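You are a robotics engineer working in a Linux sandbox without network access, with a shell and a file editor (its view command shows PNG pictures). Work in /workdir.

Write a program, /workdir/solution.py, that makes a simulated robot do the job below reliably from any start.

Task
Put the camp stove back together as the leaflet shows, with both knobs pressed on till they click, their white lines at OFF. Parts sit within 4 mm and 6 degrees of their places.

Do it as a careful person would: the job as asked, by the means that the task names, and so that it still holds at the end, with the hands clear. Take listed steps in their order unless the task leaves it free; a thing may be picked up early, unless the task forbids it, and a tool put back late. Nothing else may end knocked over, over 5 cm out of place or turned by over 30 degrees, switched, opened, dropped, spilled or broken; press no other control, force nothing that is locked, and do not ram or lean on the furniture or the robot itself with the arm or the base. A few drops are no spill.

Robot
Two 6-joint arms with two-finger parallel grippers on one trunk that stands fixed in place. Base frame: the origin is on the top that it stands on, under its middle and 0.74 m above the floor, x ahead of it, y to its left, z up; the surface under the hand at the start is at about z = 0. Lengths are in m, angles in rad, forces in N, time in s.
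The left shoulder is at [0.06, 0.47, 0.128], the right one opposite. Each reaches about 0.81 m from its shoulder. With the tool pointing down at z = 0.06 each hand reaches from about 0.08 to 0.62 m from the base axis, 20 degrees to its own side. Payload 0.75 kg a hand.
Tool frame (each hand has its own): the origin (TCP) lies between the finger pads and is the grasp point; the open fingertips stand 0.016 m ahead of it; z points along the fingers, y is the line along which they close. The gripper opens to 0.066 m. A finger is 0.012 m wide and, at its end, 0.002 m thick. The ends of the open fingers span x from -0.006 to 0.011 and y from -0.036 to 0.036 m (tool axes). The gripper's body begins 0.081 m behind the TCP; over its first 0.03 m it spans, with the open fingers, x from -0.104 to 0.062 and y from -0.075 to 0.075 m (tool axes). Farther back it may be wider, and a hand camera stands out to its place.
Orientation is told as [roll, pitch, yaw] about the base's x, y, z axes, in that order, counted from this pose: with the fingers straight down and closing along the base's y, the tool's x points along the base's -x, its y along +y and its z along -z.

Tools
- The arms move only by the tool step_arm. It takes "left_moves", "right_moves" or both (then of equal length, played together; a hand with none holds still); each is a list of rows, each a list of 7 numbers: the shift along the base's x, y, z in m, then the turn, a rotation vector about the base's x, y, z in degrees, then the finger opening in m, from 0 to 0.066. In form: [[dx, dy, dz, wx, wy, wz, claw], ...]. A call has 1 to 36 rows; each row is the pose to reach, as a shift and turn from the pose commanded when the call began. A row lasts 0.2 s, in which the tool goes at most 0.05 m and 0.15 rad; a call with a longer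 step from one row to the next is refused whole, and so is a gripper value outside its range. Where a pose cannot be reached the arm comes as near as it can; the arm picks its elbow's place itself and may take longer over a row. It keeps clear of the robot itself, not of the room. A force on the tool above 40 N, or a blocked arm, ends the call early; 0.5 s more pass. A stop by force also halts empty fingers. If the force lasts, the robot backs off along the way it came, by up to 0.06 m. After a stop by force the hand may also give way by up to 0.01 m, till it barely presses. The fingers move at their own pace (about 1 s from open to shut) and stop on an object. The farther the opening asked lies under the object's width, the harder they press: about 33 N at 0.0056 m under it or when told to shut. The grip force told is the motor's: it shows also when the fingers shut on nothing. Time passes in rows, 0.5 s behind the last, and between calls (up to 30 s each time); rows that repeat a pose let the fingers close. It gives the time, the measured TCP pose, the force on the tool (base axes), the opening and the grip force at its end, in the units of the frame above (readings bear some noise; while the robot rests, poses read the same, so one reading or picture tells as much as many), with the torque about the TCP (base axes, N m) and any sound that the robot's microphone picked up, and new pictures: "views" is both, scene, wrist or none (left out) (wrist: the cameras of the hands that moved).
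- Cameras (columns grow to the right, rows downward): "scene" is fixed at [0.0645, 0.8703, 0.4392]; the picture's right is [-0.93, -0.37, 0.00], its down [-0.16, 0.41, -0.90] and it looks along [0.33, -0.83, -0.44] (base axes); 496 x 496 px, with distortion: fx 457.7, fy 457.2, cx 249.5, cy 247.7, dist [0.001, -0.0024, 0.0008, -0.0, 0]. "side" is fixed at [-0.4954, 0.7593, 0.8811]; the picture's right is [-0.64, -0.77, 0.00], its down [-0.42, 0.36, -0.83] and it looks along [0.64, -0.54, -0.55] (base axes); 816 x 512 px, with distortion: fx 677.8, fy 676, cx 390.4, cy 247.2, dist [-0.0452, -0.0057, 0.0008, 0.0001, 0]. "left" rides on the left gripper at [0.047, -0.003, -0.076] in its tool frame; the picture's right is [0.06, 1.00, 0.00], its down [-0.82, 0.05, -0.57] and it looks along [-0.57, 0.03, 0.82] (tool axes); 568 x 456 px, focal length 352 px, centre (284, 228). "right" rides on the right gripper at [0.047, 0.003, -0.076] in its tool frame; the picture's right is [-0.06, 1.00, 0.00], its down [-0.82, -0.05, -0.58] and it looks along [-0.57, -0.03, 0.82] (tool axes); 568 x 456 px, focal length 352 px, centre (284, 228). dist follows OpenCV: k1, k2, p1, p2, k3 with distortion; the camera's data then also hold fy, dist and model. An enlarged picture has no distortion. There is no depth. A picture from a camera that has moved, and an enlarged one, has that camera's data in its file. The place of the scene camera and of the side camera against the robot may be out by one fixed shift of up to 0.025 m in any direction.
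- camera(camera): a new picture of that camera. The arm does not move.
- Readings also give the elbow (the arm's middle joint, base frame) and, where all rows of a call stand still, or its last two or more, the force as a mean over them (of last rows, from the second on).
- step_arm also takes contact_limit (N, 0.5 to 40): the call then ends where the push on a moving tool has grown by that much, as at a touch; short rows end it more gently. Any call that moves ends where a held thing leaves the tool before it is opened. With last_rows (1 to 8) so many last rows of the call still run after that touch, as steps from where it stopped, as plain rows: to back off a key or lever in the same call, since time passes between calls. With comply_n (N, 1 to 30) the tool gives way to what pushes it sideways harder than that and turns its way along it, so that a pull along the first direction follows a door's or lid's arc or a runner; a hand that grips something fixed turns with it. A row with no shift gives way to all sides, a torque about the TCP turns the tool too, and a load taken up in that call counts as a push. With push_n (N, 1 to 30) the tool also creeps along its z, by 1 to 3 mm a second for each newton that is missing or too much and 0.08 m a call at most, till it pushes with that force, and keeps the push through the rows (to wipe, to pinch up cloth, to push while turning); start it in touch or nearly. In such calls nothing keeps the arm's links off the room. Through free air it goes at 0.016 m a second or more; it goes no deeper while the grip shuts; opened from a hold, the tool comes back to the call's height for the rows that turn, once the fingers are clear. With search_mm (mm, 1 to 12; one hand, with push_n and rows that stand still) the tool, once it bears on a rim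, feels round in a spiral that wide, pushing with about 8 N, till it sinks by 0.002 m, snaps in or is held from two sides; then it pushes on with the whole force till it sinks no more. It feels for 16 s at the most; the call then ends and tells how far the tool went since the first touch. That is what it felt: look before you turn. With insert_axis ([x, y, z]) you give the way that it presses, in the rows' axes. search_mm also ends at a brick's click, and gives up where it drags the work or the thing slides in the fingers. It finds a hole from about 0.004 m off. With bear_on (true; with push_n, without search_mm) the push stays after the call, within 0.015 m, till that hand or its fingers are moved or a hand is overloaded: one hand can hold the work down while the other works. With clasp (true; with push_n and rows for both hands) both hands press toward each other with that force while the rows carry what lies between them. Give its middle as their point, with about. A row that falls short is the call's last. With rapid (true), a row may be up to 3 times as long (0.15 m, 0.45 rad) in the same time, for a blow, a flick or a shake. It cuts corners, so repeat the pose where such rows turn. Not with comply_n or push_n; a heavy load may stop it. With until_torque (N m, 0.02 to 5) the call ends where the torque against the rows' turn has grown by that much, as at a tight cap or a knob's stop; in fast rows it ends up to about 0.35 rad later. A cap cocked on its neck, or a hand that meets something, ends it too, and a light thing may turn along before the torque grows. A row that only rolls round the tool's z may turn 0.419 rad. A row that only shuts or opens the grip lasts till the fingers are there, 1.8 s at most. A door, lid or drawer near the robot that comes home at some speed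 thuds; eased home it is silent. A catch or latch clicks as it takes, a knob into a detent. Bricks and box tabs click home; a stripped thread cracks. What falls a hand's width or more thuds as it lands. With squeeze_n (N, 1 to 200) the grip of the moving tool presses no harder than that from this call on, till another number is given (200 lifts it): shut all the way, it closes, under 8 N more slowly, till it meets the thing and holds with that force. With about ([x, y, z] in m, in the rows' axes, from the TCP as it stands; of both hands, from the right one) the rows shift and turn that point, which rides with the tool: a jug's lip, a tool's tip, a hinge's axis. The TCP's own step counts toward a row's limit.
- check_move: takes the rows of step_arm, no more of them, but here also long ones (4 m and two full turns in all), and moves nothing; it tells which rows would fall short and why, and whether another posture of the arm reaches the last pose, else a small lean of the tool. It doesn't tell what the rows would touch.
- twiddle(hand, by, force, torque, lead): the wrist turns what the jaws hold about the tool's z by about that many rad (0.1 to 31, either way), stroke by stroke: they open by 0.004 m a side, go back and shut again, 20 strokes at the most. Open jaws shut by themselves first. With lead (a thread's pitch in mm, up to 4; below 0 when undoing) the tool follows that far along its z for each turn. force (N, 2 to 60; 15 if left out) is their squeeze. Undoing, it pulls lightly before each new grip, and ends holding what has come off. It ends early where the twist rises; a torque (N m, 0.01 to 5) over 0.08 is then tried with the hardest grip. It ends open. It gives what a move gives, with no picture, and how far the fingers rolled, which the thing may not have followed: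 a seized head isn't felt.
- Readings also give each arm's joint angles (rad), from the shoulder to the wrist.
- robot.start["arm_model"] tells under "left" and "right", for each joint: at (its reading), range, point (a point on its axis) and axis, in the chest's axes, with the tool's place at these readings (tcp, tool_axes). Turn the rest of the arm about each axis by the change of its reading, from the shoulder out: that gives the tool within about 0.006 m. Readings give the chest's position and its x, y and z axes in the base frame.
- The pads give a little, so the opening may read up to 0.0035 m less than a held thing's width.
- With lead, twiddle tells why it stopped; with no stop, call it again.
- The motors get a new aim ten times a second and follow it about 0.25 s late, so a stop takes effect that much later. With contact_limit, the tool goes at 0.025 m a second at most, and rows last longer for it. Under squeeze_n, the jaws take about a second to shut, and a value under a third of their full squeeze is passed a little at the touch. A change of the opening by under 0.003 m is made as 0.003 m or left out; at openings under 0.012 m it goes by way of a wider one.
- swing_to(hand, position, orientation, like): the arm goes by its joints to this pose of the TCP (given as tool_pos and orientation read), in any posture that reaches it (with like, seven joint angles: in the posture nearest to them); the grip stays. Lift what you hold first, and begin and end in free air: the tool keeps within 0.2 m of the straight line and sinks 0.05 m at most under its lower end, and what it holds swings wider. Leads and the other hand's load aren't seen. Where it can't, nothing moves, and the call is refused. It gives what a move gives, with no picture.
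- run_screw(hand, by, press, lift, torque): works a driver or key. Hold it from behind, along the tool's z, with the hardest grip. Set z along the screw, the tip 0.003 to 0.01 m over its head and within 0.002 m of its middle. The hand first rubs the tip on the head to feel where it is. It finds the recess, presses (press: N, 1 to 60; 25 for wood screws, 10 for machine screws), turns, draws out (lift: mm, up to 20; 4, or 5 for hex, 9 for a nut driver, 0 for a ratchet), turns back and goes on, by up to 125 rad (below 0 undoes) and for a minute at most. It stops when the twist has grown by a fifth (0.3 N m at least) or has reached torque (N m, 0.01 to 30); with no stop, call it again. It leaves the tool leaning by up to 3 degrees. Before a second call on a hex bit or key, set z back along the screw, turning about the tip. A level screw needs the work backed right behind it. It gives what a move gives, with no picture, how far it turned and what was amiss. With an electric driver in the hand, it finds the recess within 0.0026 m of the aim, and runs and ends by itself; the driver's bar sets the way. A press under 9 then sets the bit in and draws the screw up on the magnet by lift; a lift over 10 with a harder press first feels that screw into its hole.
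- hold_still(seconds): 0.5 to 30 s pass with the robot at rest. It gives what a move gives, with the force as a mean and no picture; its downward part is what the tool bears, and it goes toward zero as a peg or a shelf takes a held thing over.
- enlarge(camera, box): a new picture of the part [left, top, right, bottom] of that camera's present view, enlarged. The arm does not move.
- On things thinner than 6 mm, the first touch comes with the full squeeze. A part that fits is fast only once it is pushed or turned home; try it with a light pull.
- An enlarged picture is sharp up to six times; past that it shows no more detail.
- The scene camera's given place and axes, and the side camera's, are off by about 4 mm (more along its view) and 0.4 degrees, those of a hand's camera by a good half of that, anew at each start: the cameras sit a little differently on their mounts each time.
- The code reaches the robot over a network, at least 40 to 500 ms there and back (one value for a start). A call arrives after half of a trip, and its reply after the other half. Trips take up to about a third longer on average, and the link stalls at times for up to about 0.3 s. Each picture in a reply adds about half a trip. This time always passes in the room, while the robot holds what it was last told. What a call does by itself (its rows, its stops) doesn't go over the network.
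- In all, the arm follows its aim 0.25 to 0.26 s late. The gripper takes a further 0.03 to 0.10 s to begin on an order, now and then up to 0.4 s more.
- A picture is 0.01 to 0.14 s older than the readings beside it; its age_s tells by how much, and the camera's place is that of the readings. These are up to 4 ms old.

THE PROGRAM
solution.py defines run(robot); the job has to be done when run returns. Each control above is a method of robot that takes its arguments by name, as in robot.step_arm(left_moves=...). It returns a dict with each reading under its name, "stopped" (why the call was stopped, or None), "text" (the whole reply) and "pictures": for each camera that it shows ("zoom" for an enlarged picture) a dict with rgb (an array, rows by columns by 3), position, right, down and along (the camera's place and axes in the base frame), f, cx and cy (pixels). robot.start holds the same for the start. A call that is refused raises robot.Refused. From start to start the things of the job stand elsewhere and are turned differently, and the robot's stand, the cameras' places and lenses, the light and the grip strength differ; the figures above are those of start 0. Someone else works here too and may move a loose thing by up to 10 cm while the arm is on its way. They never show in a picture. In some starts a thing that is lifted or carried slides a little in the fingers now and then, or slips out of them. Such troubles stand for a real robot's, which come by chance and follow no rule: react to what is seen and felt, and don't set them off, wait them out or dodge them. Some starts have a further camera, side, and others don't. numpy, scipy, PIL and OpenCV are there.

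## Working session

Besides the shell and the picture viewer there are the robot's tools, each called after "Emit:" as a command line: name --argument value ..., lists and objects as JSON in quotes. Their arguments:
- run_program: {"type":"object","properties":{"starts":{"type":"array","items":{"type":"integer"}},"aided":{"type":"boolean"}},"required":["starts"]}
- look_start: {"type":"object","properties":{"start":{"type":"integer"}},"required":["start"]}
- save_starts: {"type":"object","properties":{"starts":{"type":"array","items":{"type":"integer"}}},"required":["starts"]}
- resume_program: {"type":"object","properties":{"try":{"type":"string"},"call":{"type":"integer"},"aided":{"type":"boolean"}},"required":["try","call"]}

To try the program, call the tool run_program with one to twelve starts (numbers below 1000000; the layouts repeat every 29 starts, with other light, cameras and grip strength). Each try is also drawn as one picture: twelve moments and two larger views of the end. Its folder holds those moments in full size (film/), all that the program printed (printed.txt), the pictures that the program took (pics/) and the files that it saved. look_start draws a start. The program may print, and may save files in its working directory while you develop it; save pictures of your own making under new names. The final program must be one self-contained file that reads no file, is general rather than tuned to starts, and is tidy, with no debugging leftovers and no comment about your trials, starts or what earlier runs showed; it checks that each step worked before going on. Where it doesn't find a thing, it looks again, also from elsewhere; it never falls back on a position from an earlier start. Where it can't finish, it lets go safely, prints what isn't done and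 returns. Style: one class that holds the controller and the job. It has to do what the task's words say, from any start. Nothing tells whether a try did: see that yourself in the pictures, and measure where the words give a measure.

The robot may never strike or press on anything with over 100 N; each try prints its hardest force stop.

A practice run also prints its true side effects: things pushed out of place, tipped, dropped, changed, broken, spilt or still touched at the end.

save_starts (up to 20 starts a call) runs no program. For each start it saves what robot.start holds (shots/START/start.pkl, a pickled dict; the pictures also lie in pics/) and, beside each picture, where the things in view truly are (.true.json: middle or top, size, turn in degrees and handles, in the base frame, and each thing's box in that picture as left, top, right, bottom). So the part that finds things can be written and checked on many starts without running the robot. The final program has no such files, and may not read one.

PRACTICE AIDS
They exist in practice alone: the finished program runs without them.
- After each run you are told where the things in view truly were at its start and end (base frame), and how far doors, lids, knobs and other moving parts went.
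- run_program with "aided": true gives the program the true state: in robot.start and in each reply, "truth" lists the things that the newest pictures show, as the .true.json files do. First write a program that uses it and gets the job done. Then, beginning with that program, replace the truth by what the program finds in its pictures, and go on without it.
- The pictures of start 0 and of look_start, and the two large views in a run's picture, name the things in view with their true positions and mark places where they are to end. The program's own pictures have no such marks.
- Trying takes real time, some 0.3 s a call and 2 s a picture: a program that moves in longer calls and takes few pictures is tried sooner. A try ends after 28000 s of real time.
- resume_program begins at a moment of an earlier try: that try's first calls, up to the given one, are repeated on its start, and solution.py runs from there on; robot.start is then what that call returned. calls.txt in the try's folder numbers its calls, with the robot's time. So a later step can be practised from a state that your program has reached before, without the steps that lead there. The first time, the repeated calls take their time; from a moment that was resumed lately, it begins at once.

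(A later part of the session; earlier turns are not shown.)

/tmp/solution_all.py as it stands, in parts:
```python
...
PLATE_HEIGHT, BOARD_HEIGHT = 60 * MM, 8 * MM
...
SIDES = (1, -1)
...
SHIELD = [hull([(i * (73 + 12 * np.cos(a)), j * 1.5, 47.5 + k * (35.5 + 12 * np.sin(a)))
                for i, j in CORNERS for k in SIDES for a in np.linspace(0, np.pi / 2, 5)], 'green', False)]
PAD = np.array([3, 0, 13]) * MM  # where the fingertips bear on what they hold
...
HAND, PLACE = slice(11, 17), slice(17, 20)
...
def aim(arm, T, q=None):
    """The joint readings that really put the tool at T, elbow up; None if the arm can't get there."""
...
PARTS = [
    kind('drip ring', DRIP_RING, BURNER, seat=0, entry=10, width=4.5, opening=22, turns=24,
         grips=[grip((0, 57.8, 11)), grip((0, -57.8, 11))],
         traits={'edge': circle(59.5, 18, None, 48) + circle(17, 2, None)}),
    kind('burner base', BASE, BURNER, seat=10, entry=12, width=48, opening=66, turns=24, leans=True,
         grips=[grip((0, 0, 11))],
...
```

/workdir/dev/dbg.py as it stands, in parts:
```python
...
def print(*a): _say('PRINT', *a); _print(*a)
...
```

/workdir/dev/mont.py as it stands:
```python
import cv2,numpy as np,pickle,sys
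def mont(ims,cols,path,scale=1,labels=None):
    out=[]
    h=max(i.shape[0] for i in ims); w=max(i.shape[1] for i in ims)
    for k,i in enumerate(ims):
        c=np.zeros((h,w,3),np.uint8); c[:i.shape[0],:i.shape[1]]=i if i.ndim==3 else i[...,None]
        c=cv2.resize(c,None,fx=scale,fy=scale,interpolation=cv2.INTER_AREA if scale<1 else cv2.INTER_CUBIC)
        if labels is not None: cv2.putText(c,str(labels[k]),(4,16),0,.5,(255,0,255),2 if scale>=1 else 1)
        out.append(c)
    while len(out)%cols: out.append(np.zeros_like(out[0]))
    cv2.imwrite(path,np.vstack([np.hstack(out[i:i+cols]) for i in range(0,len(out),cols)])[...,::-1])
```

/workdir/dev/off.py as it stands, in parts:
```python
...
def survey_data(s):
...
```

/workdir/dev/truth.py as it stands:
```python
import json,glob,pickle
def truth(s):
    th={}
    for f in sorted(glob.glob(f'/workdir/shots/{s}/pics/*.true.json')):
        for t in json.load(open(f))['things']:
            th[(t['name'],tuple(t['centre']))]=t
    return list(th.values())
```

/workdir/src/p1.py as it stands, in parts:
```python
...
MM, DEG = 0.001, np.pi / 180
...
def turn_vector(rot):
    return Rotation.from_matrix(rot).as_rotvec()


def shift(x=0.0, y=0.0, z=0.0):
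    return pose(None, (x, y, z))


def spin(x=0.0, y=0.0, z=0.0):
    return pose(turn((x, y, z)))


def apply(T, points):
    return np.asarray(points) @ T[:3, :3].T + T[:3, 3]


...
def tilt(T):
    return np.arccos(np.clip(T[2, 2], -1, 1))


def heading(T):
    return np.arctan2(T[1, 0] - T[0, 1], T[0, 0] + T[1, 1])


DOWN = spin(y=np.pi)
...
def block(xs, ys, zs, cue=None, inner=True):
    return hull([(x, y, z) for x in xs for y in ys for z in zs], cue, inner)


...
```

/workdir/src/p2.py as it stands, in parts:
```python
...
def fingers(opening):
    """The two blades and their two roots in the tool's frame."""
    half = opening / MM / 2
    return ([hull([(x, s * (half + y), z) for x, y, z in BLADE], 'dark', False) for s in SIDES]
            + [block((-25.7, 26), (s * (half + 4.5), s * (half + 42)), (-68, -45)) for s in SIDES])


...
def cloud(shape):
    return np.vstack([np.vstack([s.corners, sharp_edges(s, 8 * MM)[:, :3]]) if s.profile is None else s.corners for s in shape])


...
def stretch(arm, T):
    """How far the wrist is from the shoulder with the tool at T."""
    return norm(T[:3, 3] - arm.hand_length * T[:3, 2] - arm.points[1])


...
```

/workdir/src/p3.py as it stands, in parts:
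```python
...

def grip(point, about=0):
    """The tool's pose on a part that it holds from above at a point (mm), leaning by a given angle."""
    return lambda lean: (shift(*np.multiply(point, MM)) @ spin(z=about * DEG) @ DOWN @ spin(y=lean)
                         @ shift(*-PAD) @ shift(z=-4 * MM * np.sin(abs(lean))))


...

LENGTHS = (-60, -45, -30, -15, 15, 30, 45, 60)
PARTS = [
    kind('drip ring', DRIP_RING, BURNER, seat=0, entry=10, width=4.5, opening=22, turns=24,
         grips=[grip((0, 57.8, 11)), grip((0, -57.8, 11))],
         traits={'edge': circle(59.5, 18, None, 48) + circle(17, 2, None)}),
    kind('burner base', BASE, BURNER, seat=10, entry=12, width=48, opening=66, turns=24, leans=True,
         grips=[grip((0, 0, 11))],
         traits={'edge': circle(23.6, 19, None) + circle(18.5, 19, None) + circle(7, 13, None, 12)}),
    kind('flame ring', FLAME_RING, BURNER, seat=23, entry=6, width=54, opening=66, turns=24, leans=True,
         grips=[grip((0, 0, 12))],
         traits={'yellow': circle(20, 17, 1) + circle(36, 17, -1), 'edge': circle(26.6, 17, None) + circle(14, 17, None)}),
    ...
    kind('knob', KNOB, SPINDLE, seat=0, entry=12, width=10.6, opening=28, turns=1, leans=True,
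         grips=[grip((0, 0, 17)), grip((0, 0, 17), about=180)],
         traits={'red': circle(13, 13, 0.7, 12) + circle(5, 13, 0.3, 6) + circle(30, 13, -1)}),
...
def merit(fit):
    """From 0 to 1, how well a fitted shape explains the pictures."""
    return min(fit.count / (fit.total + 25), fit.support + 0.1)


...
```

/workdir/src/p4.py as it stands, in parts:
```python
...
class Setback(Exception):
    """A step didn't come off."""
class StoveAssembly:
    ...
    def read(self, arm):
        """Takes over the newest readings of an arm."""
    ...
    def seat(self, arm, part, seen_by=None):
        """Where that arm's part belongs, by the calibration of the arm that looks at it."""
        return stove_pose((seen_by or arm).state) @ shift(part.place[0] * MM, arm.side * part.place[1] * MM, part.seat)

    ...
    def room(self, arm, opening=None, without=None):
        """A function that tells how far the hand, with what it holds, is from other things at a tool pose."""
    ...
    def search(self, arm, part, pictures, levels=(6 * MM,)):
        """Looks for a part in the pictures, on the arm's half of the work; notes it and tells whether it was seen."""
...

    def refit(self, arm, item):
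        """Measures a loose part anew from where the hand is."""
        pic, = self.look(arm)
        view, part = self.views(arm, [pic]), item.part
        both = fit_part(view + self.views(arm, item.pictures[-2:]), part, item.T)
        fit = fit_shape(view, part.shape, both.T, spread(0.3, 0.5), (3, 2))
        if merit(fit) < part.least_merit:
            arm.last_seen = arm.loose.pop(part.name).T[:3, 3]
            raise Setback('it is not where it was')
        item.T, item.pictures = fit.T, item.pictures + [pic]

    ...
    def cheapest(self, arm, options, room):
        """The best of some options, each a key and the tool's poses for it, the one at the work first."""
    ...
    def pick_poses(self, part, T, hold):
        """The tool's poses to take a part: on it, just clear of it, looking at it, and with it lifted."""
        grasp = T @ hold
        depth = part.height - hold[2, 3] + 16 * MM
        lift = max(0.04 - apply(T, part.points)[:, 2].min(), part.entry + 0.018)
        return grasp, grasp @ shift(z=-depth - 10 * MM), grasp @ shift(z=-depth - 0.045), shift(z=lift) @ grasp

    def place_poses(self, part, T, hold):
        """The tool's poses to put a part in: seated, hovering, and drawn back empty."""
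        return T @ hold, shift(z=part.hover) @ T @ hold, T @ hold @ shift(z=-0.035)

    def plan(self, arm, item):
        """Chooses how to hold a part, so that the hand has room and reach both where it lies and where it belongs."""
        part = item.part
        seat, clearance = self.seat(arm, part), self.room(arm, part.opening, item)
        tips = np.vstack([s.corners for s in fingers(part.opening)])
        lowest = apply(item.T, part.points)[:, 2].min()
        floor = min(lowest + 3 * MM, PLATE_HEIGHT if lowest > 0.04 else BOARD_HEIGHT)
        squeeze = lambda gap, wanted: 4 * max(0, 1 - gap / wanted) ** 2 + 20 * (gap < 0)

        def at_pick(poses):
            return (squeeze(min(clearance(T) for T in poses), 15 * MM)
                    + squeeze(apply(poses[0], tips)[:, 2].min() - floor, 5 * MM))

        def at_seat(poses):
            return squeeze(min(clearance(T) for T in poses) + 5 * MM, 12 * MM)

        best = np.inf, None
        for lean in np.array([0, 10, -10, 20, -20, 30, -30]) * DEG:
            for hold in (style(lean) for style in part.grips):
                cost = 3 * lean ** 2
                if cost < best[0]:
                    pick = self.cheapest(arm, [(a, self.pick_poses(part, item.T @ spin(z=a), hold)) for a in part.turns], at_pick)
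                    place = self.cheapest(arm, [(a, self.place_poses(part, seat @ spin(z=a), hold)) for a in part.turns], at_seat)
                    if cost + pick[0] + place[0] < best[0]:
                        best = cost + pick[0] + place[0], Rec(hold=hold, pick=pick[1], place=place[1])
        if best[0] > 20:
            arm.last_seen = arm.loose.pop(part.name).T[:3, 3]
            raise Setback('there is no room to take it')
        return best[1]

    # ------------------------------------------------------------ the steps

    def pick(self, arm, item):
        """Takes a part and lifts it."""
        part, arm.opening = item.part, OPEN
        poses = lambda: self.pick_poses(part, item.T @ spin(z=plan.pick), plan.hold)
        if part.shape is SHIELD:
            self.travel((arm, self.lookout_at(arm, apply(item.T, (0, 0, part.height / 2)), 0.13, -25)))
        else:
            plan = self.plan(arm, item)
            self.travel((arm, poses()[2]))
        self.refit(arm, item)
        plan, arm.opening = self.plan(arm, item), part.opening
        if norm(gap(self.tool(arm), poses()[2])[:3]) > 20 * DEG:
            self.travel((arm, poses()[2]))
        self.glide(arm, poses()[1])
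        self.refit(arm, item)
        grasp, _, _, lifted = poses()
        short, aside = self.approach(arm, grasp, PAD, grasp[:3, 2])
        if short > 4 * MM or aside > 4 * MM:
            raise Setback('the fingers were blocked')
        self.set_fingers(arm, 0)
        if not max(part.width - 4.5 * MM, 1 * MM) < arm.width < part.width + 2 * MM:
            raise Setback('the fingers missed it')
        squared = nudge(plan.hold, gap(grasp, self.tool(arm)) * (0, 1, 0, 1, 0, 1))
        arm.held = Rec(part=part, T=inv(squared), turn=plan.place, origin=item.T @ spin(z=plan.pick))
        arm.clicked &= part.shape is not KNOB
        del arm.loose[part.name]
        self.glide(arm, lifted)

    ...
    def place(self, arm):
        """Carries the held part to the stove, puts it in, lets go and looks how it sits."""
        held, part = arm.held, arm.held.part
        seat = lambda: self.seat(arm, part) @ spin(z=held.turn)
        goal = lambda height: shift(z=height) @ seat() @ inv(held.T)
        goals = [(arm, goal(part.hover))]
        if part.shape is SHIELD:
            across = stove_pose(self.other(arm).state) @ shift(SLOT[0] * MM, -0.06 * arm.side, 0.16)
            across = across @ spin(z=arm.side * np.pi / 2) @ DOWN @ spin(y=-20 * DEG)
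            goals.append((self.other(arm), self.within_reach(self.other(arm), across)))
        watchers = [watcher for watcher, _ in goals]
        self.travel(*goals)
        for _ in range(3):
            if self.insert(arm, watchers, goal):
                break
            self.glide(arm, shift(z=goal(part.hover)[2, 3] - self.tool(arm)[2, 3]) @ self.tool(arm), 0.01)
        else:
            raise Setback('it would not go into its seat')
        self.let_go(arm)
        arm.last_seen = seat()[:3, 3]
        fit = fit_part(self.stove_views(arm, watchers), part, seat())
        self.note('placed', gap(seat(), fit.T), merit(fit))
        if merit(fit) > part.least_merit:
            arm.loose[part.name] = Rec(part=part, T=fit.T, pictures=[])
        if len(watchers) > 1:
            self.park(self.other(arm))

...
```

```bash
        """Sets the held part down where it was taken."""
        held = arm.held
        goal = held.origin @ inv(held.T)
        self.travel((arm, self.within_reach(arm, shift(z=held.part.entry + 0.03) @ goal)))
        self.glide(arm, shift(z=held.part.entry + 0.015) @ goal)
        self.approach(arm, goal, held.T[:3, 3], np.array([0, 0, -1.0]))
        arm.last_seen = held.origin[:3, 3]

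    def recover(self, arm):
        """After a setback: sets down what the hand holds, and draws the hand clear."""
        for _ in range(3):
            try:
                if arm.held:
                    self.put_back(arm)
                self.let_go(arm)
                self.park(self.other(arm))
                return
            except Setback:
                continue

    def install(self, arm, part):
        """Puts one part in its place, starting over till it is seen to sit there."""
        trouble, arm.last_seen = None, None
        for _ in range(2 * ATTEMPTS):
            try:
                item = self.locate(arm, part)
                if self.seated(arm, part, item.T) and (arm.clicked or part.shape is not KNOB):
                    arm.placed[part.name] = arm.loose.pop(part.name).part
                    return
                self.pick(arm, item)
                self.place(arm)
                trouble = 'it does not sit right'
            except Setback as setback:
                trouble = setback
                self.recover(arm)
        raise Setback(f'{arm.name} {part.name}: {trouble}')

    def note(self, *args):
        pass

    def run(self):
        try:
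            self.calibrate()
            self.survey()
            for part in PARTS:
                for arm in self.arms:
                    self.install(arm, part)
                    self.park(arm)
        except Setback as setback:
            print('Stopped:', setback)
            for arm in self.arms:
                self.recover(arm)
        missing = [f'{arm.name} {part.name}' for part in PARTS for arm in self.arms if part.name not in arm.placed]
        print('Not done: ' + ', '.join(missing) if missing else 'The stove is assembled.')


def run(robot):
    StoveAssembly(robot).run()
E
python - <<'E'
def sub(f,a,b):
    s=open(f).read(); assert s.count(a)==1,(f,a,s.count(a)); open(f,'w').write(s.replace(a,b))
p='/workdir/src/p3.py'
sub(p,"headings=(0,), leans=False):","headings=(0,), leans=False, hover=0,\n         least_merit=0.4):")
sub(p,"bulk=[block(*np.c_[points.min(0), points.max(0)] / MM)])","bulk=[block(*np.c_[points.min(0), points.max(0)] / MM)], hover=max(hover, entry + 30) * MM,\n               least_merit=least_merit)")
sub(p,"grips=[grip((14, 0, 60))],","grips=[grip((14, 0, 60))], hover=62,")
sub(p,"grips=[grip((0, 0, 77))],","grips=[grip((0, 0, 77))], least_merit=0.2,")
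p='/workdir/dev/dbg.py'
s=open(p).read()
a=s.index("_trace('find_stove'"); b=s.index("def _job(")
s=s[:a]+'''_trace('find_stove', lambda s, r, arm, pic: '' if r else '%s failed' % arm.name)
_trace('calibrate', lambda s, r: '%s' % [(a.sightings, a.state[PLACE] * 1000) for a in s.arms])
_trace('search', lambda s, r, arm, part, *a, **k: '%s %s %s' % (arm.name, part.name, r and _p(arm.loose[part.name].T)))
_trace('refit', lambda s, r, arm, item: 'm%.2f %s' % (merit(_fits[-1]), _p(item.T)))
_trace('plan', lambda s, r, arm, item: '%s %s lean %.0f pick %.0f place %.0f' % (arm.name, item.part.name, turn_vector((r.hold @ DOWN)[:3, :3])[1] / DEG, heading(item.T @ spin(z=r.pick) @ r.hold @ DOWN) / DEG, heading(spin(z=r.place) @ r.hold @ DOWN) / DEG))
_trace('measure_held', lambda s, r, arm, w: '%s m%.2f w%.1f %s off %s' % (r, merit(_fits[-1]), arm.width / MM, _g(gap(DOWN, arm.held.T)), _g(gap(s.seat(arm, arm.held.part) @ spin(z=arm.held.turn), s.tool(arm) @ arm.held.T))))
_trace('sight_stove', lambda s, r, arm, pic: '' if r or _fits[-1].total < 25 else '%s no: n %.0f/%d' % (arm.name, _fits[-1].count, _fits[-1].total))
_trace('approach', lambda s, r, *a, **k: 'short %.1f aside %.1f' % (r[0] / MM, r[1] / MM))
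_trace('insert', lambda s, r, *a: '' if r else 'FAILED')
for _n in ('pick', 'place', 'locate', 'put_back', 'let_go', 'park', 'survey'): _trace(_n, lambda *a, **k: '')
_trace('install', lambda s, r, arm, part: 'DONE %s %s' % (arm.name, part.name))
'''+s[b:]
open(p,'w').write(s)
E
cat > dev/t/plan.py <<'E'
exec(open('/workdir/dev/off.py').read())
for s in [int(a) for a in sys.argv[1:]] or STARTS:
    for S,arm,pics,parts,oks in survey_data(s):
        o=[]; t=time.time()
        for part in PARTS:
            if S.search(arm,part,pics[2:]): it=arm.loose[part.name]; d=(apply(it.T,[0,0,part.height/2])-parts[part.name].c)*1000; o.append('%.0f,%.0f,%.0f t%d/%d'%(*d,tilt(it.T)/DEG,parts[part.name].t['tilt']))
            else: o.append(None)
        print(s,arm.name[0],''.join('-+'[k] for k in oks),' | '.join(map(str,o)),round(time.time()-t,1)); o=[]; t=time.time()
        for part in PARTS:
            if part.name not in arm.loose: continue
            it=arm.loose[part.name]
            try: r=S.plan(arm,it); o.append('%.0f %.0f %.0f'%(turn_vector((r.hold @ DOWN)[:3,:3])[1] / DEG, heading(it.T @ spin(z=r.pick) @ r.hold @ DOWN) / DEG, heading(spin(z=r.place) @ r.hold @ DOWN) / DEG))
            except Setback as e: o.append(str(e))
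            arm.loose.pop(part.name,0); arm.placed[part.name]=part
        for a in S.arms: a.placed={}
        print('        ',' | '.join(o),round(time.time()-t,1))
E
(python dev/t/plan.py 2 4 5 6 7 9 > /tmp/o1 2>&1 &  python dev/t/plan.py 13 15 18 22 25 28 > /tmp/o2 2>&1; wait); cat /tmp/o1 /tmp/o2
```

```text
2 l ++-- 6,6,2 t0/0 | 6,7,-3 t5/0 | 8,7,0 t1/0 | 17,6,-1 t8/5 | 16,6,-1 t1/0 | 21,5,-2 t9/0 | -8,1,20 t4/0 2.1
         -0 -45 -75 | 10 -34 -150 | -10 -29 -45 | -10 -14 -45 | -20 0 -90 | -0 -0 0 | -0 -91 0 0.5
2 r ++++ -1,0,-0 t0/0 | -1,-0,-2 t2/0 | -2,0,0 t1/0 | -1,-0,-1 t6/5 | -1,0,-1 t0/0 | -1,1,1 t8/0 | 1,-0,-4 t0/0 1.1
         -0 33 45 | 10 67 45 | -0 -3 45 | -0 39 45 | -0 1 0 | -0 -88 0 | -10 91 0 0.5
4 l ++++ -1,-0,0 t0/0 | 2,-0,4 t4/0 | -0,-0,-1 t3/0 | -0,-0,-2 t5/0 | -1,0,-0 t0/0 | -1,0,0 t1/0 | -2,-0,2 t1/0 0.9
         -0 -30 -60 | 10 0 -60 | -0 7 -45 | -0 -54 -45 | -0 9 -90 | -0 4 0 | -20 -81 0 0.4
4 r ++++ -1,0,-3 t0/0 | -1,-0,-2 t9/12 | -1,-0,-3 t0/0 | -0,0,-3 t0/0 | -1,0,-3 t0/0 | 1,-0,-4 t3/0 | -1,0,-2 t0/0 1.0
         -0 61 60 | 10 2 105 | -0 12 45 | -0 50 45 | -10 -2 90 | there is no room to take it | -20 88 0 0.4
5 l +++- -2,0,1 t1/0 | -1,-0,-1 t3/0 | -2,-0,-1 t1/0 | -1,0,-1 t1/0 | -1,0,-1 t0/0 | -0,1,-3 t0/0 | -5,2,4 t1/0 0.9
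         -0 -61 -60 | -0 -15 -45 | -0 -7 -45 | -0 -52 -45 | -10 1 -90 | -0 -39 0 | -20 -89 0 0.3
5 r ++++ -1,-0,-1 t0/0 | -0,1,3 t3/15 | -1,-1,-2 t0/0 | -0,-0,-2 t0/0 | -1,-0,-3 t0/0 | 2,-1,-5 t13/19 | 1,-0,-5 t0/0 1.0
         -0 43 45 | -0 3 45 | -0 2 45 | -0 58 45 | -0 0 0 | 0 15 180 | -10 90 0 0.3
6 l ++++ -1,0,-1 t0/0 | -1,-0,-1 t1/0 | -1,1,-2 t0/0 | -1,-1,-2 t2/0 | -0,-1,-2 t0/0 | -2,-1,1 t1/0 | -0,-2,-3 t1/0 1.0
         -0 -48 -60 | 20 -39 -120 | -0 1 -45 | -0 -67 -45 | -0 2 -90 | -0 2 0 | -20 -87 0 0.5
6 r ++++ -1,-0,-3 t0/0 | -1,-0,-3 t2/0 | -1,-0,-2 t2/0 | -1,-0,-5 t16/21 | -1,0,-2 t0/0 | -0,0,-2 t0/0 | 1,1,-4 t0/0 1.0
         -0 46 60 | -0 47 45 | -0 3 45 | 10 66 120 | -10 -0 90 | -0 60 180 | -10 89 0 0.5
7 l ++++ -1,0,-1 t1/0 | -0,-1,4 t3/0 | -0,-0,-2 t0/0 | -1,0,-2 t5/0 | -0,-0,-1 t0/0 | -1,0,0 t1/0 | -249,-156,-4 t2/0 1.1
         -0 -60 -60 | -0 -45 -60 | -0 -16 -60 | -0 -61 -45 | -10 2 -90 | -0 -17 180 | -0 -1 0 0.3
7 r ++++ -2,-1,-0 t1/0 | -3,1,-1 t1/0 | -2,-3,-3 t12/3 | -1,-2,-4 t9/0 | -1,-1,-4 t0/0 | -2,-0,-3 t2/0 | -4,0,1 t0/0 0.9
         -0 30 60 | 10 55 45 | -0 -46 45 | -0 -89 45 | -0 2 90 | -0 43 180 | -0 92 0 0.6
9 l +++- -0,-0,-2 t2/0 | -1,1,-3 t9/14 | 1,-0,-3 t2/0 | 1,1,-4 t0/0 | -0,-0,-3 t0/0 | -0,0,-3 t2/0 | 12,3,-20 t2/0 0.9
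         -0 -31 -15 | 30 -8 -135 | -0 -13 -45 | -0 -57 -45 | -10 1 -90 | -0 -52 180 | -10 -88 0 0.6
9 r ++++ -2,-0,0 t0/0 | -1,0,-1 t1/0 | -1,-0,-3 t0/0 | -1,-0,-4 t6/0 | -1,-0,-2 t0/0 | -5,4,1 t17/23 | -5,0,3 t1/0 1.0
         -0 28 45 | -0 43 45 | -0 -0 45 | 10 -34 45 | -0 2 0 | -0 21 180 | -10 92 0 0.5
13 l +++- -0,-0,0 t3/0 | 2,-2,-2 t7/19 | 2,-3,-3 t11/0 | 2,-2,-3 t7/0 | 0,-1,0 t0/0 | -0,-2,3 t5/0 | 9,-4,-12 t1/0 1.3
         -0 -53 -60 | -0 -18 -45 | -0 -28 -45 | -0 -48 -45 | -10 4 -90 | -0 53 180 | -20 -84 0 0.5
13 r ++++ -2,-1,-2 t2/0 | -1,0,1 t0/15 | -1,-1,-2 t0/0 | -1,0,-3 t15/22 | -1,-0,-3 t0/0 | -1,-0,-2 t1/0 | 0,-0,-5 t1/0 1.0
         -0 39 45 | -0 -3 45 | -0 1 45 | 10 68 45 | -0 -0 0 | -0 76 180 | -10 89 0 0.5
15 l +++- -1,-0,-3 t2/0 | -3,2,-3 t9/12 | -2,-1,-4 t18/0 | -3,2,-5 t1/0 | -4,1,-1 t2/0 | -2,2,-6 t0/0 | -1,1,-7 t0/0 1.5
         -0 -60 -90 | -10 -41 -60 | -10 8 -60 | -10 -50 -45 | -20 0 -90 | 20 107 0 | -20 -90 0 0.5
15 r ++++ -2,-1,1 t0/0 | -2,-0,-1 t11/0 | -1,1,-0 t0/0 | -1,2,-0 t15/21 | -0,-0,1 t0/0 | -1,-0,1 t16/24 | -1,-0,1 t0/0 1.0
         -0 -0 15 | -0 25 45 | -0 -15 45 | 10 64 45 | -0 -3 0 | 0 90 180 | -10 86 0 0.5
18 l +++- -1,-0,-2 t2/0 | -3,1,2 t6/0 | -1,1,1 t3/3 | -1,0,3 t1/0 | -1,-0,-0 t0/0 | 1,-0,2 t3/0 | -1,0,-2 t0/0 1.5
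         -0 -30 -15 | -0 -61 -45 | -0 -13 -45 | -10 -44 -45 | -10 3 -90 | -0 2 0 | -10 -86 0 0.4
18 r ++++ -1,1,-1 t1/0 | -2,-0,-2 t10/0 | -1,0,-2 t22/22 | -1,-1,-4 t6/0 | -1,-0,-3 t0/0 | -2,0,-2 t1/0 | -2,0,-3 t0/0 1.1
         -0 47 45 | -0 54 45 | 20 65 90 | -0 -55 45 | -0 -5 0 | -0 15 180 | -20 85 0 0.7
22 l +++- -1,-1,-1 t0/0 | -2,1,-3 t5/0 | -1,1,-4 t4/0 | -1,1,-5 t1/0 | -0,-1,-4 t1/0 | -2,1,-4 t3/0 | -7,2,5 t1/0 1.0
         -0 -45 -60 | 10 -40 -135 | -0 -14 -45 | -0 -64 -45 | -10 2 -90 | -0 3 0 | -10 -88 0 0.5
22 r ++++ -3,-2,1 t3/0 | -2,1,6 t1/0 | -6,-2,-0 t1/0 | -6,-2,-4 t6/0 | -4,-2,-4 t0/0 | -8,1,-2 t13/25 | -13,-2,6 t2/0 1.2
         -0 31 45 | -0 47 45 | -0 -1 45 | 10 -59 45 | -0 3 0 | -0 28 0 | -0 92 0 0.3
25 l ++++ -2,0,-2 t1/0 | -2,1,-2 t0/0 | -2,1,-2 t2/0 | -2,-0,-2 t1/0 | -1,-0,-4 t0/0 | -2,-0,-0 t0/0 | -3,0,1 t1/0 1.0
         -0 -46 -60 | 10 -44 -45 | -0 1 -45 | -0 4 -45 | -0 8 -90 | -0 1 0 | -10 -87 0 0.4
25 r +++- -2,-0,-0 t1/0 | -3,-1,-0 t10/11 | -1,-1,-0 t3/3 | -2,-2,-0 t0/0 | -1,-1,-2 t0/0 | -2,-0,-3 t10/17 | -1,-1,-3 t0/0 1.0
         -0 45 60 | 10 -1 105 | -0 0 45 | -0 48 45 | -10 -0 90 | -20 -53 0 | -20 90 0 0.5
28 l ++++ -1,-1,-3 t3/0 | -5,2,-10 t8/0 | -1,-0,-4 t7/0 | -0,0,-7 t1/0 | -0,-1,-2 t0/0 | -0,0,-3 t3/0 | -10,0,16 t3/0 1.3
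         -0 -45 -60 | 10 -2 -45 | -0 10 -45 | -0 -66 -45 | -0 -4 -90 | 20 -152 0 | -0 -95 0 0.4
28 r ++++ -1,-0,-1 t1/0 | -1,-0,1 t2/0 | -1,-1,-0 t0/0 | -1,-1,-2 t5/5 | -1,-0,-1 t0/0 | 1,-1,-4 t19/19 | -1,-0,-3 t0/0 1.0
         -0 30 15 | 10 10 45 | -0 2 45 | -0 41 45 | -0 -0 90 | there is no room to take it | -0 89 0 0.4
```

```bash
cd /workdir && cat > /tmp/k.py <<'E'
exec(open('/workdir/dev/off.py').read())
for s in (4,28):
    S,arm,pics,parts,oks=survey_data(s)[1]
    for part in PARTS: S.search(arm,part,pics[2:])
    for p in PARTS[:5]: arm.loose.pop(p.name); arm.placed[p.name]=p
    part=PARTS[5]; it=arm.loose['knob']; print(s,it.T[:3,3],tilt(it.T)/DEG,heading(it.T)/DEG, arm.state[PLACE], arm.loose['wind shield'].T[:3,3])
    cl=S.room(arm,part.opening,it); tips=np.vstack([x.corners for x in fingers(part.opening)])
    for lean in (0,10,-10,20,-20,30,-30):
        for k,st in enumerate(part.grips):
            h=st(lean*DEG); P=S.pick_poses(part,it.T,h); Q=S.place_poses(part,S.seat(arm,part),h)
            print(lean,k,'pick',[round(cl(T)*1000) for T in P],[round((arm.length-stretch(arm,T))*1000) for T in P],[int(aim(arm,T) is not None) for T in P],'tips',round(apply(P[0],tips)[:,2].min()*1000),'place',[round(cl(T)*1000) for T in Q],[int(aim(arm,T) is not None) for T in Q])
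E
python /tmp/k.py
```

```text
4 [ 0.57 -0.43  0.  ] 3.0765572702034385 138.55642301524261 [0.38 0.01 0.01] [ 0.61 -0.37  0.01]
0 0 pick [-9, -2, 10, 5] [96, 92, 83, 87] [1, 1, 1, 1] tips 18 place [10, 44, 37] [1, 1, 1]
0 1 pick [-9, -2, 10, 4] [92, 88, 79, 83] [1, 1, 1, 1] tips 18 place [10, 44, 37] [1, 1, 1]
10 0 pick [-7, 1, 20, 12] [121, 119, 113, 112] [1, 1, 1, 1] tips 18 place [10, 38, 31] [1, 1, 1]
10 1 pick [-11, -5, 2, -2] [66, 60, 47, 58] [1, 1, 1, 1] tips 19 place [10, 43, 37] [1, 1, 1]
-10 0 pick [-10, -5, 3, 0] [70, 64, 52, 62] [1, 1, 1, 1] tips 19 place [10, 43, 37] [1, 1, 1]
-10 1 pick [-7, 0, 17, 7] [117, 115, 110, 108] [1, 1, 1, 1] tips 18 place [10, 39, 33] [1, 1, 1]
20 0 pick [-3, 7, 29, 15] [145, 145, 143, 136] [1, 1, 1, 1] tips 18 place [7, 30, 18] [1, 1, 1]
20 1 pick [-13, -5, -3, -5] [41, 32, 17, 34] [1, 1, 1, 1] tips 18 place [9, 41, 37] [1, 1, 1]
-20 0 pick [-13, -6, -4, -2] [45, 37, 21, 38] [1, 1, 1, 1] tips 18 place [9, 41, 37] [1, 1, 1]
-20 1 pick [-3, 3, 26, 14] [141, 141, 140, 132] [1, 1, 1, 1] tips 18 place [4, 31, 25] [1, 1, 1]
30 0 pick [3, 15, 35, 17] [166, 169, 171, 159] [1, 1, 1, 1] tips 18 place [-6, 22, 11] [1, 1, 1]
30 1 pick [-13, -4, -3, -4] [17, 6, -13, 11] [1, 1, 0, 1] tips 18 place [9, 38, 37] [1, 1, 0]
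-30 0 pick [-13, -5, -3, -4] [21, 11, -8, 15] [1, 1, 0, 1] tips 18 place [9, 38, 37] [1, 1, 0]
-30 1 pick [1, 10, 34, 17] [163, 165, 167, 155] [1, 1, 1, 1] tips 18 place [-6, 24, 14] [1, 1, 1]
28 [ 0.47 -0.49  0.  ] 19.236582926966562 -175.77171857186048 [ 0.34  0.01 -0.01] [ 0.55 -0.36  0.01]
0 0 pick [-12, -19, -31, -12] [172, 166, 153, 161] [1, 1, 1, 1] tips 10 place [10, 44, 37] [1, 1, 1]
0 1 pick [-12, -19, -31, -12] [167, 160, 148, 156] [1, 1, 1, 1] tips 10 place [10, 44, 37] [1, 1, 1]
10 0 pick [-12, -19, -31, -12] [208, 204, 197, 196] [1, 1, 1, 1] tips 10 place [10, 38, 31] [1, 1, 1]
10 1 pick [-11, -18, -29, -11] [133, 123, 107, 123] [1, 1, 1, 1] tips 10 place [10, 43, 37] [1, 1, 1]
-10 0 pick [-12, -18, -29, -12] [138, 129, 112, 128] [1, 1, 1, 1] tips 10 place [10, 43, 37] [1, 1, 1]
-10 1 pick [-12, -19, -30, -12] [202, 199, 191, 190] [1, 1, 1, 1] tips 10 place [10, 39, 33] [1, 1, 1]
20 0 pick [-12, -20, -31, -12] [244, 244, 241, 232] [1, 1, 1, 1] tips 10 place [7, 30, 18] [1, 1, 1]
20 1 pick [-9, -16, -25, -9] [100, 89, 68, 92] [1, 1, 1, 1] tips 10 place [9, 41, 37] [0, 0, 0]
-20 0 pick [-11, -16, -26, -11] [105, 95, 74, 96] [1, 1, 1, 1] tips 10 place [9, 41, 37] [0, 0, 0]
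-20 1 pick [-12, -19, -31, -12] [238, 238, 236, 226] [1, 1, 1, 1] tips 10 place [4, 31, 25] [1, 1, 1]
30 0 pick [-13, -20, -31, -13] [280, 284, 287, 269] [1, 1, 1, 1] tips 10 place [-6, 22, 11] [1, 1, 1]
30 1 pick [-6, -12, -20, -6] [71, 56, 32, 64] [1, 1, 1, 1] tips 10 place [9, 38, 37] [0, 0, 0]
-30 0 pick [-8, -12, -21, -8] [75, 62, 39, 68] [1, 1, 1, 1] tips 10 place [9, 38, 37] [0, 0, 0]
-30 1 pick [-13, -20, -31, -13] [274, 278, 281, 263] [1, 1, 1, 1] tips 10 place [-6, 24, 14] [1, 1, 1]
```

```bash
cd /workdir && python - <<'E'
def sub(f,a,b):
    s=open(f).read(); assert s.count(a)==1,(f,a,s.count(a)); open(f,'w').write(s.replace(a,b))
p='/workdir/src/p3.py'
s=open(p).read()
a=s.index("def grip("); b=s.index("LENGTHS = ")
s=s[:a]+'''def grip(point, width, opening, about=0, cost=0):
    """A way to hold a part from above at a point: what the fingers close on there and what they come with (mm)."""
    hold = lambda lean: (shift(*np.multiply(point, MM)) @ spin(z=about * DEG) @ DOWN @ spin(y=lean)
                         @ shift(*-PAD) @ shift(z=-4 * MM * np.sin(abs(lean))))
    return Rec(hold=hold, width=width * MM, opening=opening * MM, cost=cost)


def kind(name, shape, place, seat, entry, grips, turns, traits, headings=(0,), leans=False, hover=0):
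    """A kind of part.

    place is where it belongs on the left half of the stove, seat how high, and entry how far above that it first
    meets something (mm). turns is the number of headings at which it looks the same. traits tells how it is
    recognised; with leans it may lie tilted."""
    points = cloud(shape)
    return Rec(name=name, shape=shape, place=place, seat=seat * MM, entry=entry * MM, hover=max(hover, entry + 30) * MM,
               grips=grips, turns=np.arange(turns) * 2 * np.pi / turns, traits=traits, headings=np.array(headings) * DEG,
               leans=leans, points=points, height=points[:, 2].max(), bulk=[block(*np.c_[points.min(0), points.max(0)] / MM)])


'''+s[b:]
import re
s=re.sub(r" width=[\d.]+, opening=\d+,","",s)
s=s.replace("[grip((0, 57.8, 11)), grip((0, -57.8, 11))]","[grip((0, s * 57.8, 11), 4.5, 22) for s in SIDES]")
s=s.replace("""grips=[grip((0, 0, 11))],
         traits={'edge'""","""grips=[grip((0, 0, 11), 48, 66)],
         traits={'edge'""")
s=s.replace("grip((0, 0, 12))","grip((0, 0, 12), 54, 66)").replace("grip((0, 0, 11))","grip((0, 0, 11), 57, 66)")
s=s.replace("grip((14, 0, 60))","grip((14, 0, 60), 5.8, 28)").replace("[grip((0, 0, 77))], least_merit=0.2,","[grip((0, 0, 77), 3, 28)],")
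s=s.replace("[grip((0, 0, 17)), grip((0, 0, 17), about=180)],","[grip((0, 0, 17), 11.2, 28, a) for a in (0, 180)] + [grip((0, 0, 8), 35.8, 52, a, 1.5) for a in range(0, 360, 30)],")
open(p,'w').write(s)
p='/workdir/src/p4.py'
s=open(p).read()
a=s.index("    def plan("); b=s.index("    # ------------------------------------------------------------ the steps")
s=s[:a]+'''    def plan(self, arm, item):
        """Chooses how to hold a part, so that the hand has room and reach both where it lies and where it belongs."""
        part, seat = item.part, self.seat(arm, item.part)
        rooms = {opening: self.room(arm, opening, item) for opening in {style.opening for style in part.grips}}
        lowest = apply(item.T, part.points)[:, 2].min()
        floor = min(lowest + 3 * MM, PLATE_HEIGHT if lowest > 0.04 else BOARD_HEIGHT)
        squeeze = lambda gap, wanted: 4 * max(0, 1 - gap / wanted) ** 2 + 20 * (gap < 0)

        def at_pick(poses):
            tips = apply(poses[0], [(x * MM, s * style.opening / 2, 16 * MM) for x in (-2, 8) for s in SIDES])
            return squeeze(min(map(rooms[style.opening], poses)), 15 * MM) + squeeze(tips[:, 2].min() - floor, 5 * MM)

        def at_seat(poses):
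            return squeeze(min(map(rooms[style.opening], poses)) + 5 * MM, 12 * MM)

        best = np.inf, None
        for lean in np.array([0, 10, -10, 20, -20, 30, -30]) * DEG:
            for style in part.grips:
                cost, hold = style.cost + 3 * lean ** 2, style.hold(lean)
                if cost < best[0]:
                    pick = self.cheapest(arm, [(a, self.pick_poses(part, item.T @ spin(z=a), hold)) for a in part.turns], at_pick)
                    place = self.cheapest(arm, [(a, self.place_poses(part, seat @ spin(z=a), hold)) for a in part.turns], at_seat)
                    if cost + pick[0] + place[0] < best[0]:
                        best = cost + pick[0] + place[0], Rec(style=style, hold=hold, pick=pick[1], place=place[1])
        if best[0] > 20:
            arm.last_seen = arm.loose.pop(part.name).T[:3, 3]
            raise Setback('there is no room to take it')
        return best[1]

'''+s[b:]
open(p,'w').write(s)
sub(p,"def refit(self, arm, item):","def refit(self, arm, item, least=0.4):")
sub(p,"if merit(fit) < part.least_merit:","if merit(fit) < least:")
sub(p,"""        plan, arm.opening = self.plan(arm, item), part.opening
""","""        plan = self.plan(arm, item)
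        arm.opening = plan.style.opening
""")
sub(p,"""        self.refit(arm, item)
        grasp,""","""        self.refit(arm, item, 0.2 if part.shape is SHIELD else 0.4)
        grasp,""")
sub(p,"max(part.width - 4.5 * MM, 1 * MM) < arm.width < part.width + 2 * MM","max(plan.style.width - 4.5 * MM, 1 * MM) < arm.width < plan.style.width + 2 * MM")
sub(p,"if merit(fit) > part.least_merit:","if merit(fit) > 0.35:")
p='/workdir/dev/dbg.py'
sub(p,"lambda s, r, arm, item: 'm%.2f","lambda s, r, arm, item, *a: 'm%.2f")
sub(p,"'%s %s lean %.0f pick %.0f place %.0f' % (arm.name, item.part.name, turn_vector((r.hold @ DOWN)[:3, :3])[1] / DEG,","'%s %s w%.0f lean %.0f pick %.0f place %.0f' % (arm.name, item.part.name, r.style.width / MM, np.arcsin(r.hold[2, 0]) / DEG,")
p='/workdir/dev/t/plan.py'
sub(p,"'%.0f %.0f %.0f'%(turn_vector((r.hold @ DOWN)[:3,:3])[1] / DEG,","'w%.0f %.0f %.0f %.0f'%(r.style.width/MM,np.arcsin(r.hold[2,0]) / DEG,")
E
python dev/t/plan.py 4 28 | grep -v "^[0-9]"; dev/build.sh
```

```text
         w4 -0 -30 -60 | w48 10 0 -60 | w54 -0 7 -45 | w57 -0 -54 -45 | w6 -0 9 -90 | w11 -0 4 0 | w3 -20 -81 0 0.4
         w4 -0 61 60 | w48 10 2 105 | w54 -0 12 45 | w57 -0 50 45 | w6 -10 -2 90 | w36 -10 -11 -150 | w3 -20 88 0 0.9
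         w4 -0 -45 -60 | w48 10 -2 -45 | w54 -0 10 -45 | w57 -0 -66 -45 | w6 -0 -4 -90 | w11 20 -152 0 | w3 -0 -95 0 0.9
         w4 -0 30 15 | w48 10 10 45 | w54 -0 2 45 | w57 -0 41 45 | w6 -0 -0 90 | w36 10 65 -120 | w3 -0 89 0 0.9
1352 solution.py
```

Emit:
run_program --starts '[0,2,4,7]'

```text
start 0: the program ran to its end; ended at 931 s after 746 calls; force stops 0; side effects: none; picture: runs/016_start0/film.png
truly, at the start (base frame, m): steel drip ring middle [0.281, 0.28, 0.017], turned 89.0 degrees; grey burner base middle [0.216, 0.382, 0.015], turned -101.0 degrees; brass flame ring middle [0.344, 0.409, 0.019], turned -91.0 degrees; black burner disc middle [0.424, 0.407, 0.018], turned -91.0 degrees; black pan support middle [0.476, 0.276, 0.042], turned -91.0 degrees; green wind shield middle [0.589, 0.314, 0.056], turned -1.0 degrees; steel drip ring middle [0.326, -0.354, 0.017], turned -93.0 degrees; grey burner base middle [0.104, -0.302, 0.01], turned -42.0 degrees; brass flame ring middle [0.229, -0.516, 0.013], turned 29.0 degrees; black burner disc middle [0.433, -0.495, 0.018], turned -93.0 degrees; black pan support middle [0.496, -0.368, 0.042], turned -93.0 degrees; green wind shield middle [0.605, -0.414, 0.056], turned -3.0 degrees; red gas knob middle [0.542, 0.409, 0.021], turned -177.0 degrees; red gas knob middle [0.532, -0.529, 0.021], turned -106.0 degrees; green camp stove middle [0.374, -0.039, 0.048], turned -90.0 degrees; left stove parts board middle [0.417, 0.317, 0.017], turned -91.0 degrees
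truly, at the end (base frame, m): steel drip ring middle [0.402, 0.058, 0.069], turned 80.0 degrees; grey burner base middle [0.402, 0.059, 0.08], turned 157.0 degrees; brass flame ring middle [0.402, 0.059, 0.092], turned -122.0 degrees; black burner disc middle [0.401, 0.059, 0.102], turned -76.0 degrees; black pan support middle [0.402, 0.06, 0.094], turned 180.0 degrees; green wind shield middle [0.395, 0.156, 0.108], turned 90.0 degrees; steel drip ring middle [0.402, -0.138, 0.069], turned -79.0 degrees; grey burner base middle [0.402, -0.138, 0.08], turned -61.0 degrees; brass flame ring middle [0.402, -0.138, 0.092], turned 70.0 degrees; black burner disc middle [0.402, -0.138, 0.102], turned -111.0 degrees; black pan support middle [0.401, -0.137, 0.094], turned -90.0 degrees; green wind shield middle [0.605, -0.414, 0.056], turned -3.0 degrees; red gas knob middle [0.279, 0.059, 0.073], turned -90.0 degrees; red gas knob middle [0.279, -0.137, 0.073], turned -90.0 degrees; left stove parts board middle [0.419, 0.316, 0.017], turned -91.0 degrees; right stove parts board middle [0.433, -0.405, 0.017], turned -93.0 degrees
Stopped: left wind shield: it is nowhere to be seen
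Not done: left wind shield, right wind shield

start 2: the program ran to its end; ended at 484 s after 433 calls; force stops 0; side effects: none; picture: runs/016_start2/film.png
truly, at the start (base frame, m): steel drip ring middle [0.314, 0.281, 0.017], turned -90.0 degrees; grey burner base middle [0.159, 0.355, 0.01], turned 100.0 degrees; brass flame ring middle [0.284, 0.39, 0.017], turned 25.0 degrees; black burner disc middle [0.386, 0.423, 0.017], turned 171.0 degrees; black pan support middle [0.484, 0.286, 0.042], turned -90.0 degrees; green wind shield middle [0.596, 0.326, 0.056], turned 0.0 degrees; steel drip ring middle [0.314, -0.359, 0.017], turned -90.0 degrees; grey burner base middle [0.121, -0.284, 0.01], turned 85.0 degrees; brass flame ring middle [0.349, -0.494, 0.019], turned -90.0 degrees; black burner disc middle [0.59, -0.542, 0.008], turned 94.0 degrees; black pan support middle [0.484, -0.364, 0.042], turned -90.0 degrees; green wind shield middle [0.596, -0.404, 0.056], turned 0.0 degrees; red gas knob middle [0.509, 0.416, 0.021], turned -90.0 degrees; red gas knob middle [0.501, -0.512, 0.021], turned -180.0 degrees; green camp stove middle [0.374, -0.039, 0.048], turned -90.0 degrees; left stove parts board middle [0.424, 0.326, 0.017], turned -90.0 degrees
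truly, at the end (base frame, m): steel drip ring middle [0.402, 0.058, 0.069], turned -72.0 degrees; grey burner base middle [0.402, 0.059, 0.08], turned 100.0 degrees; brass flame ring middle [0.402, 0.059, 0.092], turned -9.0 degrees; black burner disc middle [0.401, 0.059, 0.102], turned 134.0 degrees; black pan support middle [0.428, 0.321, 0.042], turned -91.0 degrees; green wind shield middle [0.596, 0.326, 0.056], turned 0.0 degrees; steel drip ring middle [0.402, -0.138, 0.069], turned -84.0 degrees; grey burner base middle [0.402, -0.138, 0.08], turned 58.0 degrees; brass flame ring middle [0.402, -0.137, 0.092], turned -37.0 degrees; black burner disc middle [0.402, -0.137, 0.102], turned 78.0 degrees; black pan support middle [0.484, -0.364, 0.042], turned -90.0 degrees; green wind shield middle [0.596, -0.404, 0.056], turned 0.0 degrees; red gas knob middle [0.509, 0.416, 0.021], turned -90.0 degrees; red gas knob middle [0.501, -0.512, 0.021], turned -180.0 degrees; left stove parts board middle [0.424, 0.326, 0.017], turned -90.0 degrees; right stove parts board middle [0.424, -0.404, 0.017], turned -90.0 degrees
Stopped: left pan support: it is not where it was
Not done: left pan support, right pan support, left knob, right knob, left wind shield, right wind shield

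start 4: the program ran to its end; ended at 672 s after 487 calls; force stops 0; side effects: none; picture: runs/016_start4/film.png
truly, at the start (base frame, m): steel drip ring middle [0.33, 0.352, 0.017], turned -38.0 degrees; grey burner base middle [0.212, 0.485, 0.01], turned -30.0 degrees; brass flame ring middle [0.309, 0.482, 0.017], turned 177.0 degrees; black burner disc middle [0.438, 0.485, 0.018], turned -82.0 degrees; black pan support middle [0.511, 0.364, 0.042], turned -82.0 degrees; green wind shield middle [0.616, 0.42, 0.056], turned 8.0 degrees; steel drip ring middle [0.307, -0.287, 0.017], turned 89.0 degrees; grey burner base middle [0.22, -0.407, 0.014], turned -130.0 degrees; brass flame ring middle [0.349, -0.451, 0.019], turned -92.0 degrees; black burner disc middle [0.429, -0.454, 0.018], turned -92.0 degrees; black pan support middle [0.49, -0.327, 0.042], turned -92.0 degrees; green wind shield middle [0.6, -0.371, 0.056], turned -2.0 degrees; red gas knob middle [0.517, 0.471, 0.021], turned -86.0 degrees; red gas knob middle [0.557, -0.437, 0.021], turned 49.0 degrees; green camp stove middle [0.374, 0.011, 0.048], turned -90.0 degrees; left stove parts board middle [0.446, 0.395, 0.017], turned -82.0 degrees
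truly, at the end (base frame, m): steel drip ring middle [0.402, 0.109, 0.069], turned -66.0 degrees; grey burner base middle [0.402, 0.109, 0.08], turned -108.0 degrees; brass flame ring middle [0.402, 0.109, 0.092], turned 120.0 degrees; black burner disc middle [0.402, 0.11, 0.102], turned -79.0 degrees; black pan support middle [0.402, 0.11, 0.094], turned 180.0 degrees; green wind shield middle [0.393, 0.207, 0.108], turned 90.0 degrees; steel drip ring middle [0.403, -0.087, 0.069], turned 91.0 degrees; grey burner base middle [0.402, -0.086, 0.08], turned -29.0 degrees; brass flame ring middle [0.402, -0.087, 0.092], turned -53.0 degrees; black burner disc middle [0.402, -0.087, 0.102], turned -107.0 degrees; black pan support middle [0.402, -0.087, 0.094], turned 0.0 degrees; green wind shield middle [0.395, -0.183, 0.108], turned -90.0 degrees; red gas knob middle [0.279, 0.109, 0.073], turned -90.0 degrees; red gas knob middle [0.279, -0.087, 0.073], turned -89.0 degrees; right stove parts board middle [0.428, -0.364, 0.017], turned -92.0 degrees; left stove parts board middle [0.446, 0.395, 0.017], turned -82.0 degrees
The stove is assembled.

start 7: the program ran to its end; ended at 1357 s after 916 calls; force stops 1, the hardest at 40 N; side effects: none; picture: runs/016_start7/film.png
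truly, at the start (base frame, m): steel drip ring middle [0.281, 0.268, 0.017], turned 4.0 degrees; grey burner base middle [0.138, 0.323, 0.01], turned -54.0 degrees; brass flame ring middle [0.321, 0.421, 0.019], turned -87.0 degrees; black burner disc middle [0.401, 0.425, 0.018], turned -87.0 degrees; black pan support middle [0.462, 0.298, 0.042], turned -87.0 degrees; green wind shield middle [0.572, 0.344, 0.056], turned 3.0 degrees; steel drip ring middle [0.271, -0.41, 0.017], turned -87.0 degrees; grey burner base middle [0.097, -0.265, 0.01], turned -18.0 degrees; brass flame ring middle [0.273, -0.517, 0.017], turned 111.0 degrees; black burner disc middle [0.393, -0.538, 0.018], turned -87.0 degrees; black pan support middle [0.441, -0.405, 0.042], turned -87.0 degrees; green wind shield middle [0.555, -0.438, 0.056], turned 3.0 degrees; red gas knob middle [0.485, 0.411, 0.021], turned 74.0 degrees; red gas knob middle [0.496, -0.526, 0.021], turned 132.0 degrees; green camp stove middle [0.324, -0.039, 0.048], turned -90.0 degrees; stove leaflet middle [0.578, -0.03, 0.133], turned -91.0 degrees
truly, at the end (base frame, m): steel drip ring middle [0.352, 0.059, 0.069], turned 4.0 degrees; grey burner base middle [0.351, 0.059, 0.08], turned -65.0 degrees; brass flame ring middle [0.351, 0.059, 0.092], turned -137.0 degrees; black burner disc middle [0.35, 0.059, 0.102], turned -84.0 degrees; black pan support middle [0.351, 0.06, 0.094], turned -180.0 degrees; green wind shield middle [0.603, 0.348, 0.022], turned -177.0 degrees; steel drip ring middle [0.352, -0.136, 0.069], turned -64.0 degrees; grey burner base middle [0.352, -0.137, 0.08], turned -1.0 degrees; brass flame ring middle [0.352, -0.136, 0.092], turned 172.0 degrees; black burner disc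 middle [0.352, -0.137, 0.102], turned -97.0 degrees; black pan support middle [0.351, -0.138, 0.094], turned 0.0 degrees; green wind shield middle [0.555, -0.438, 0.056], turned 3.0 degrees; red gas knob middle [0.229, 0.059, 0.073], turned -90.0 degrees; red gas knob middle [0.229, -0.137, 0.073], turned -90.0 degrees; left stove parts board middle [0.399, 0.334, 0.017], turned -87.0 degrees; right stove parts board middle [0.383, -0.448, 0.017], turned -87.0 degrees
Stopped: left wind shield: it is not where it was
Not done: left wind shield, right wind shield
```

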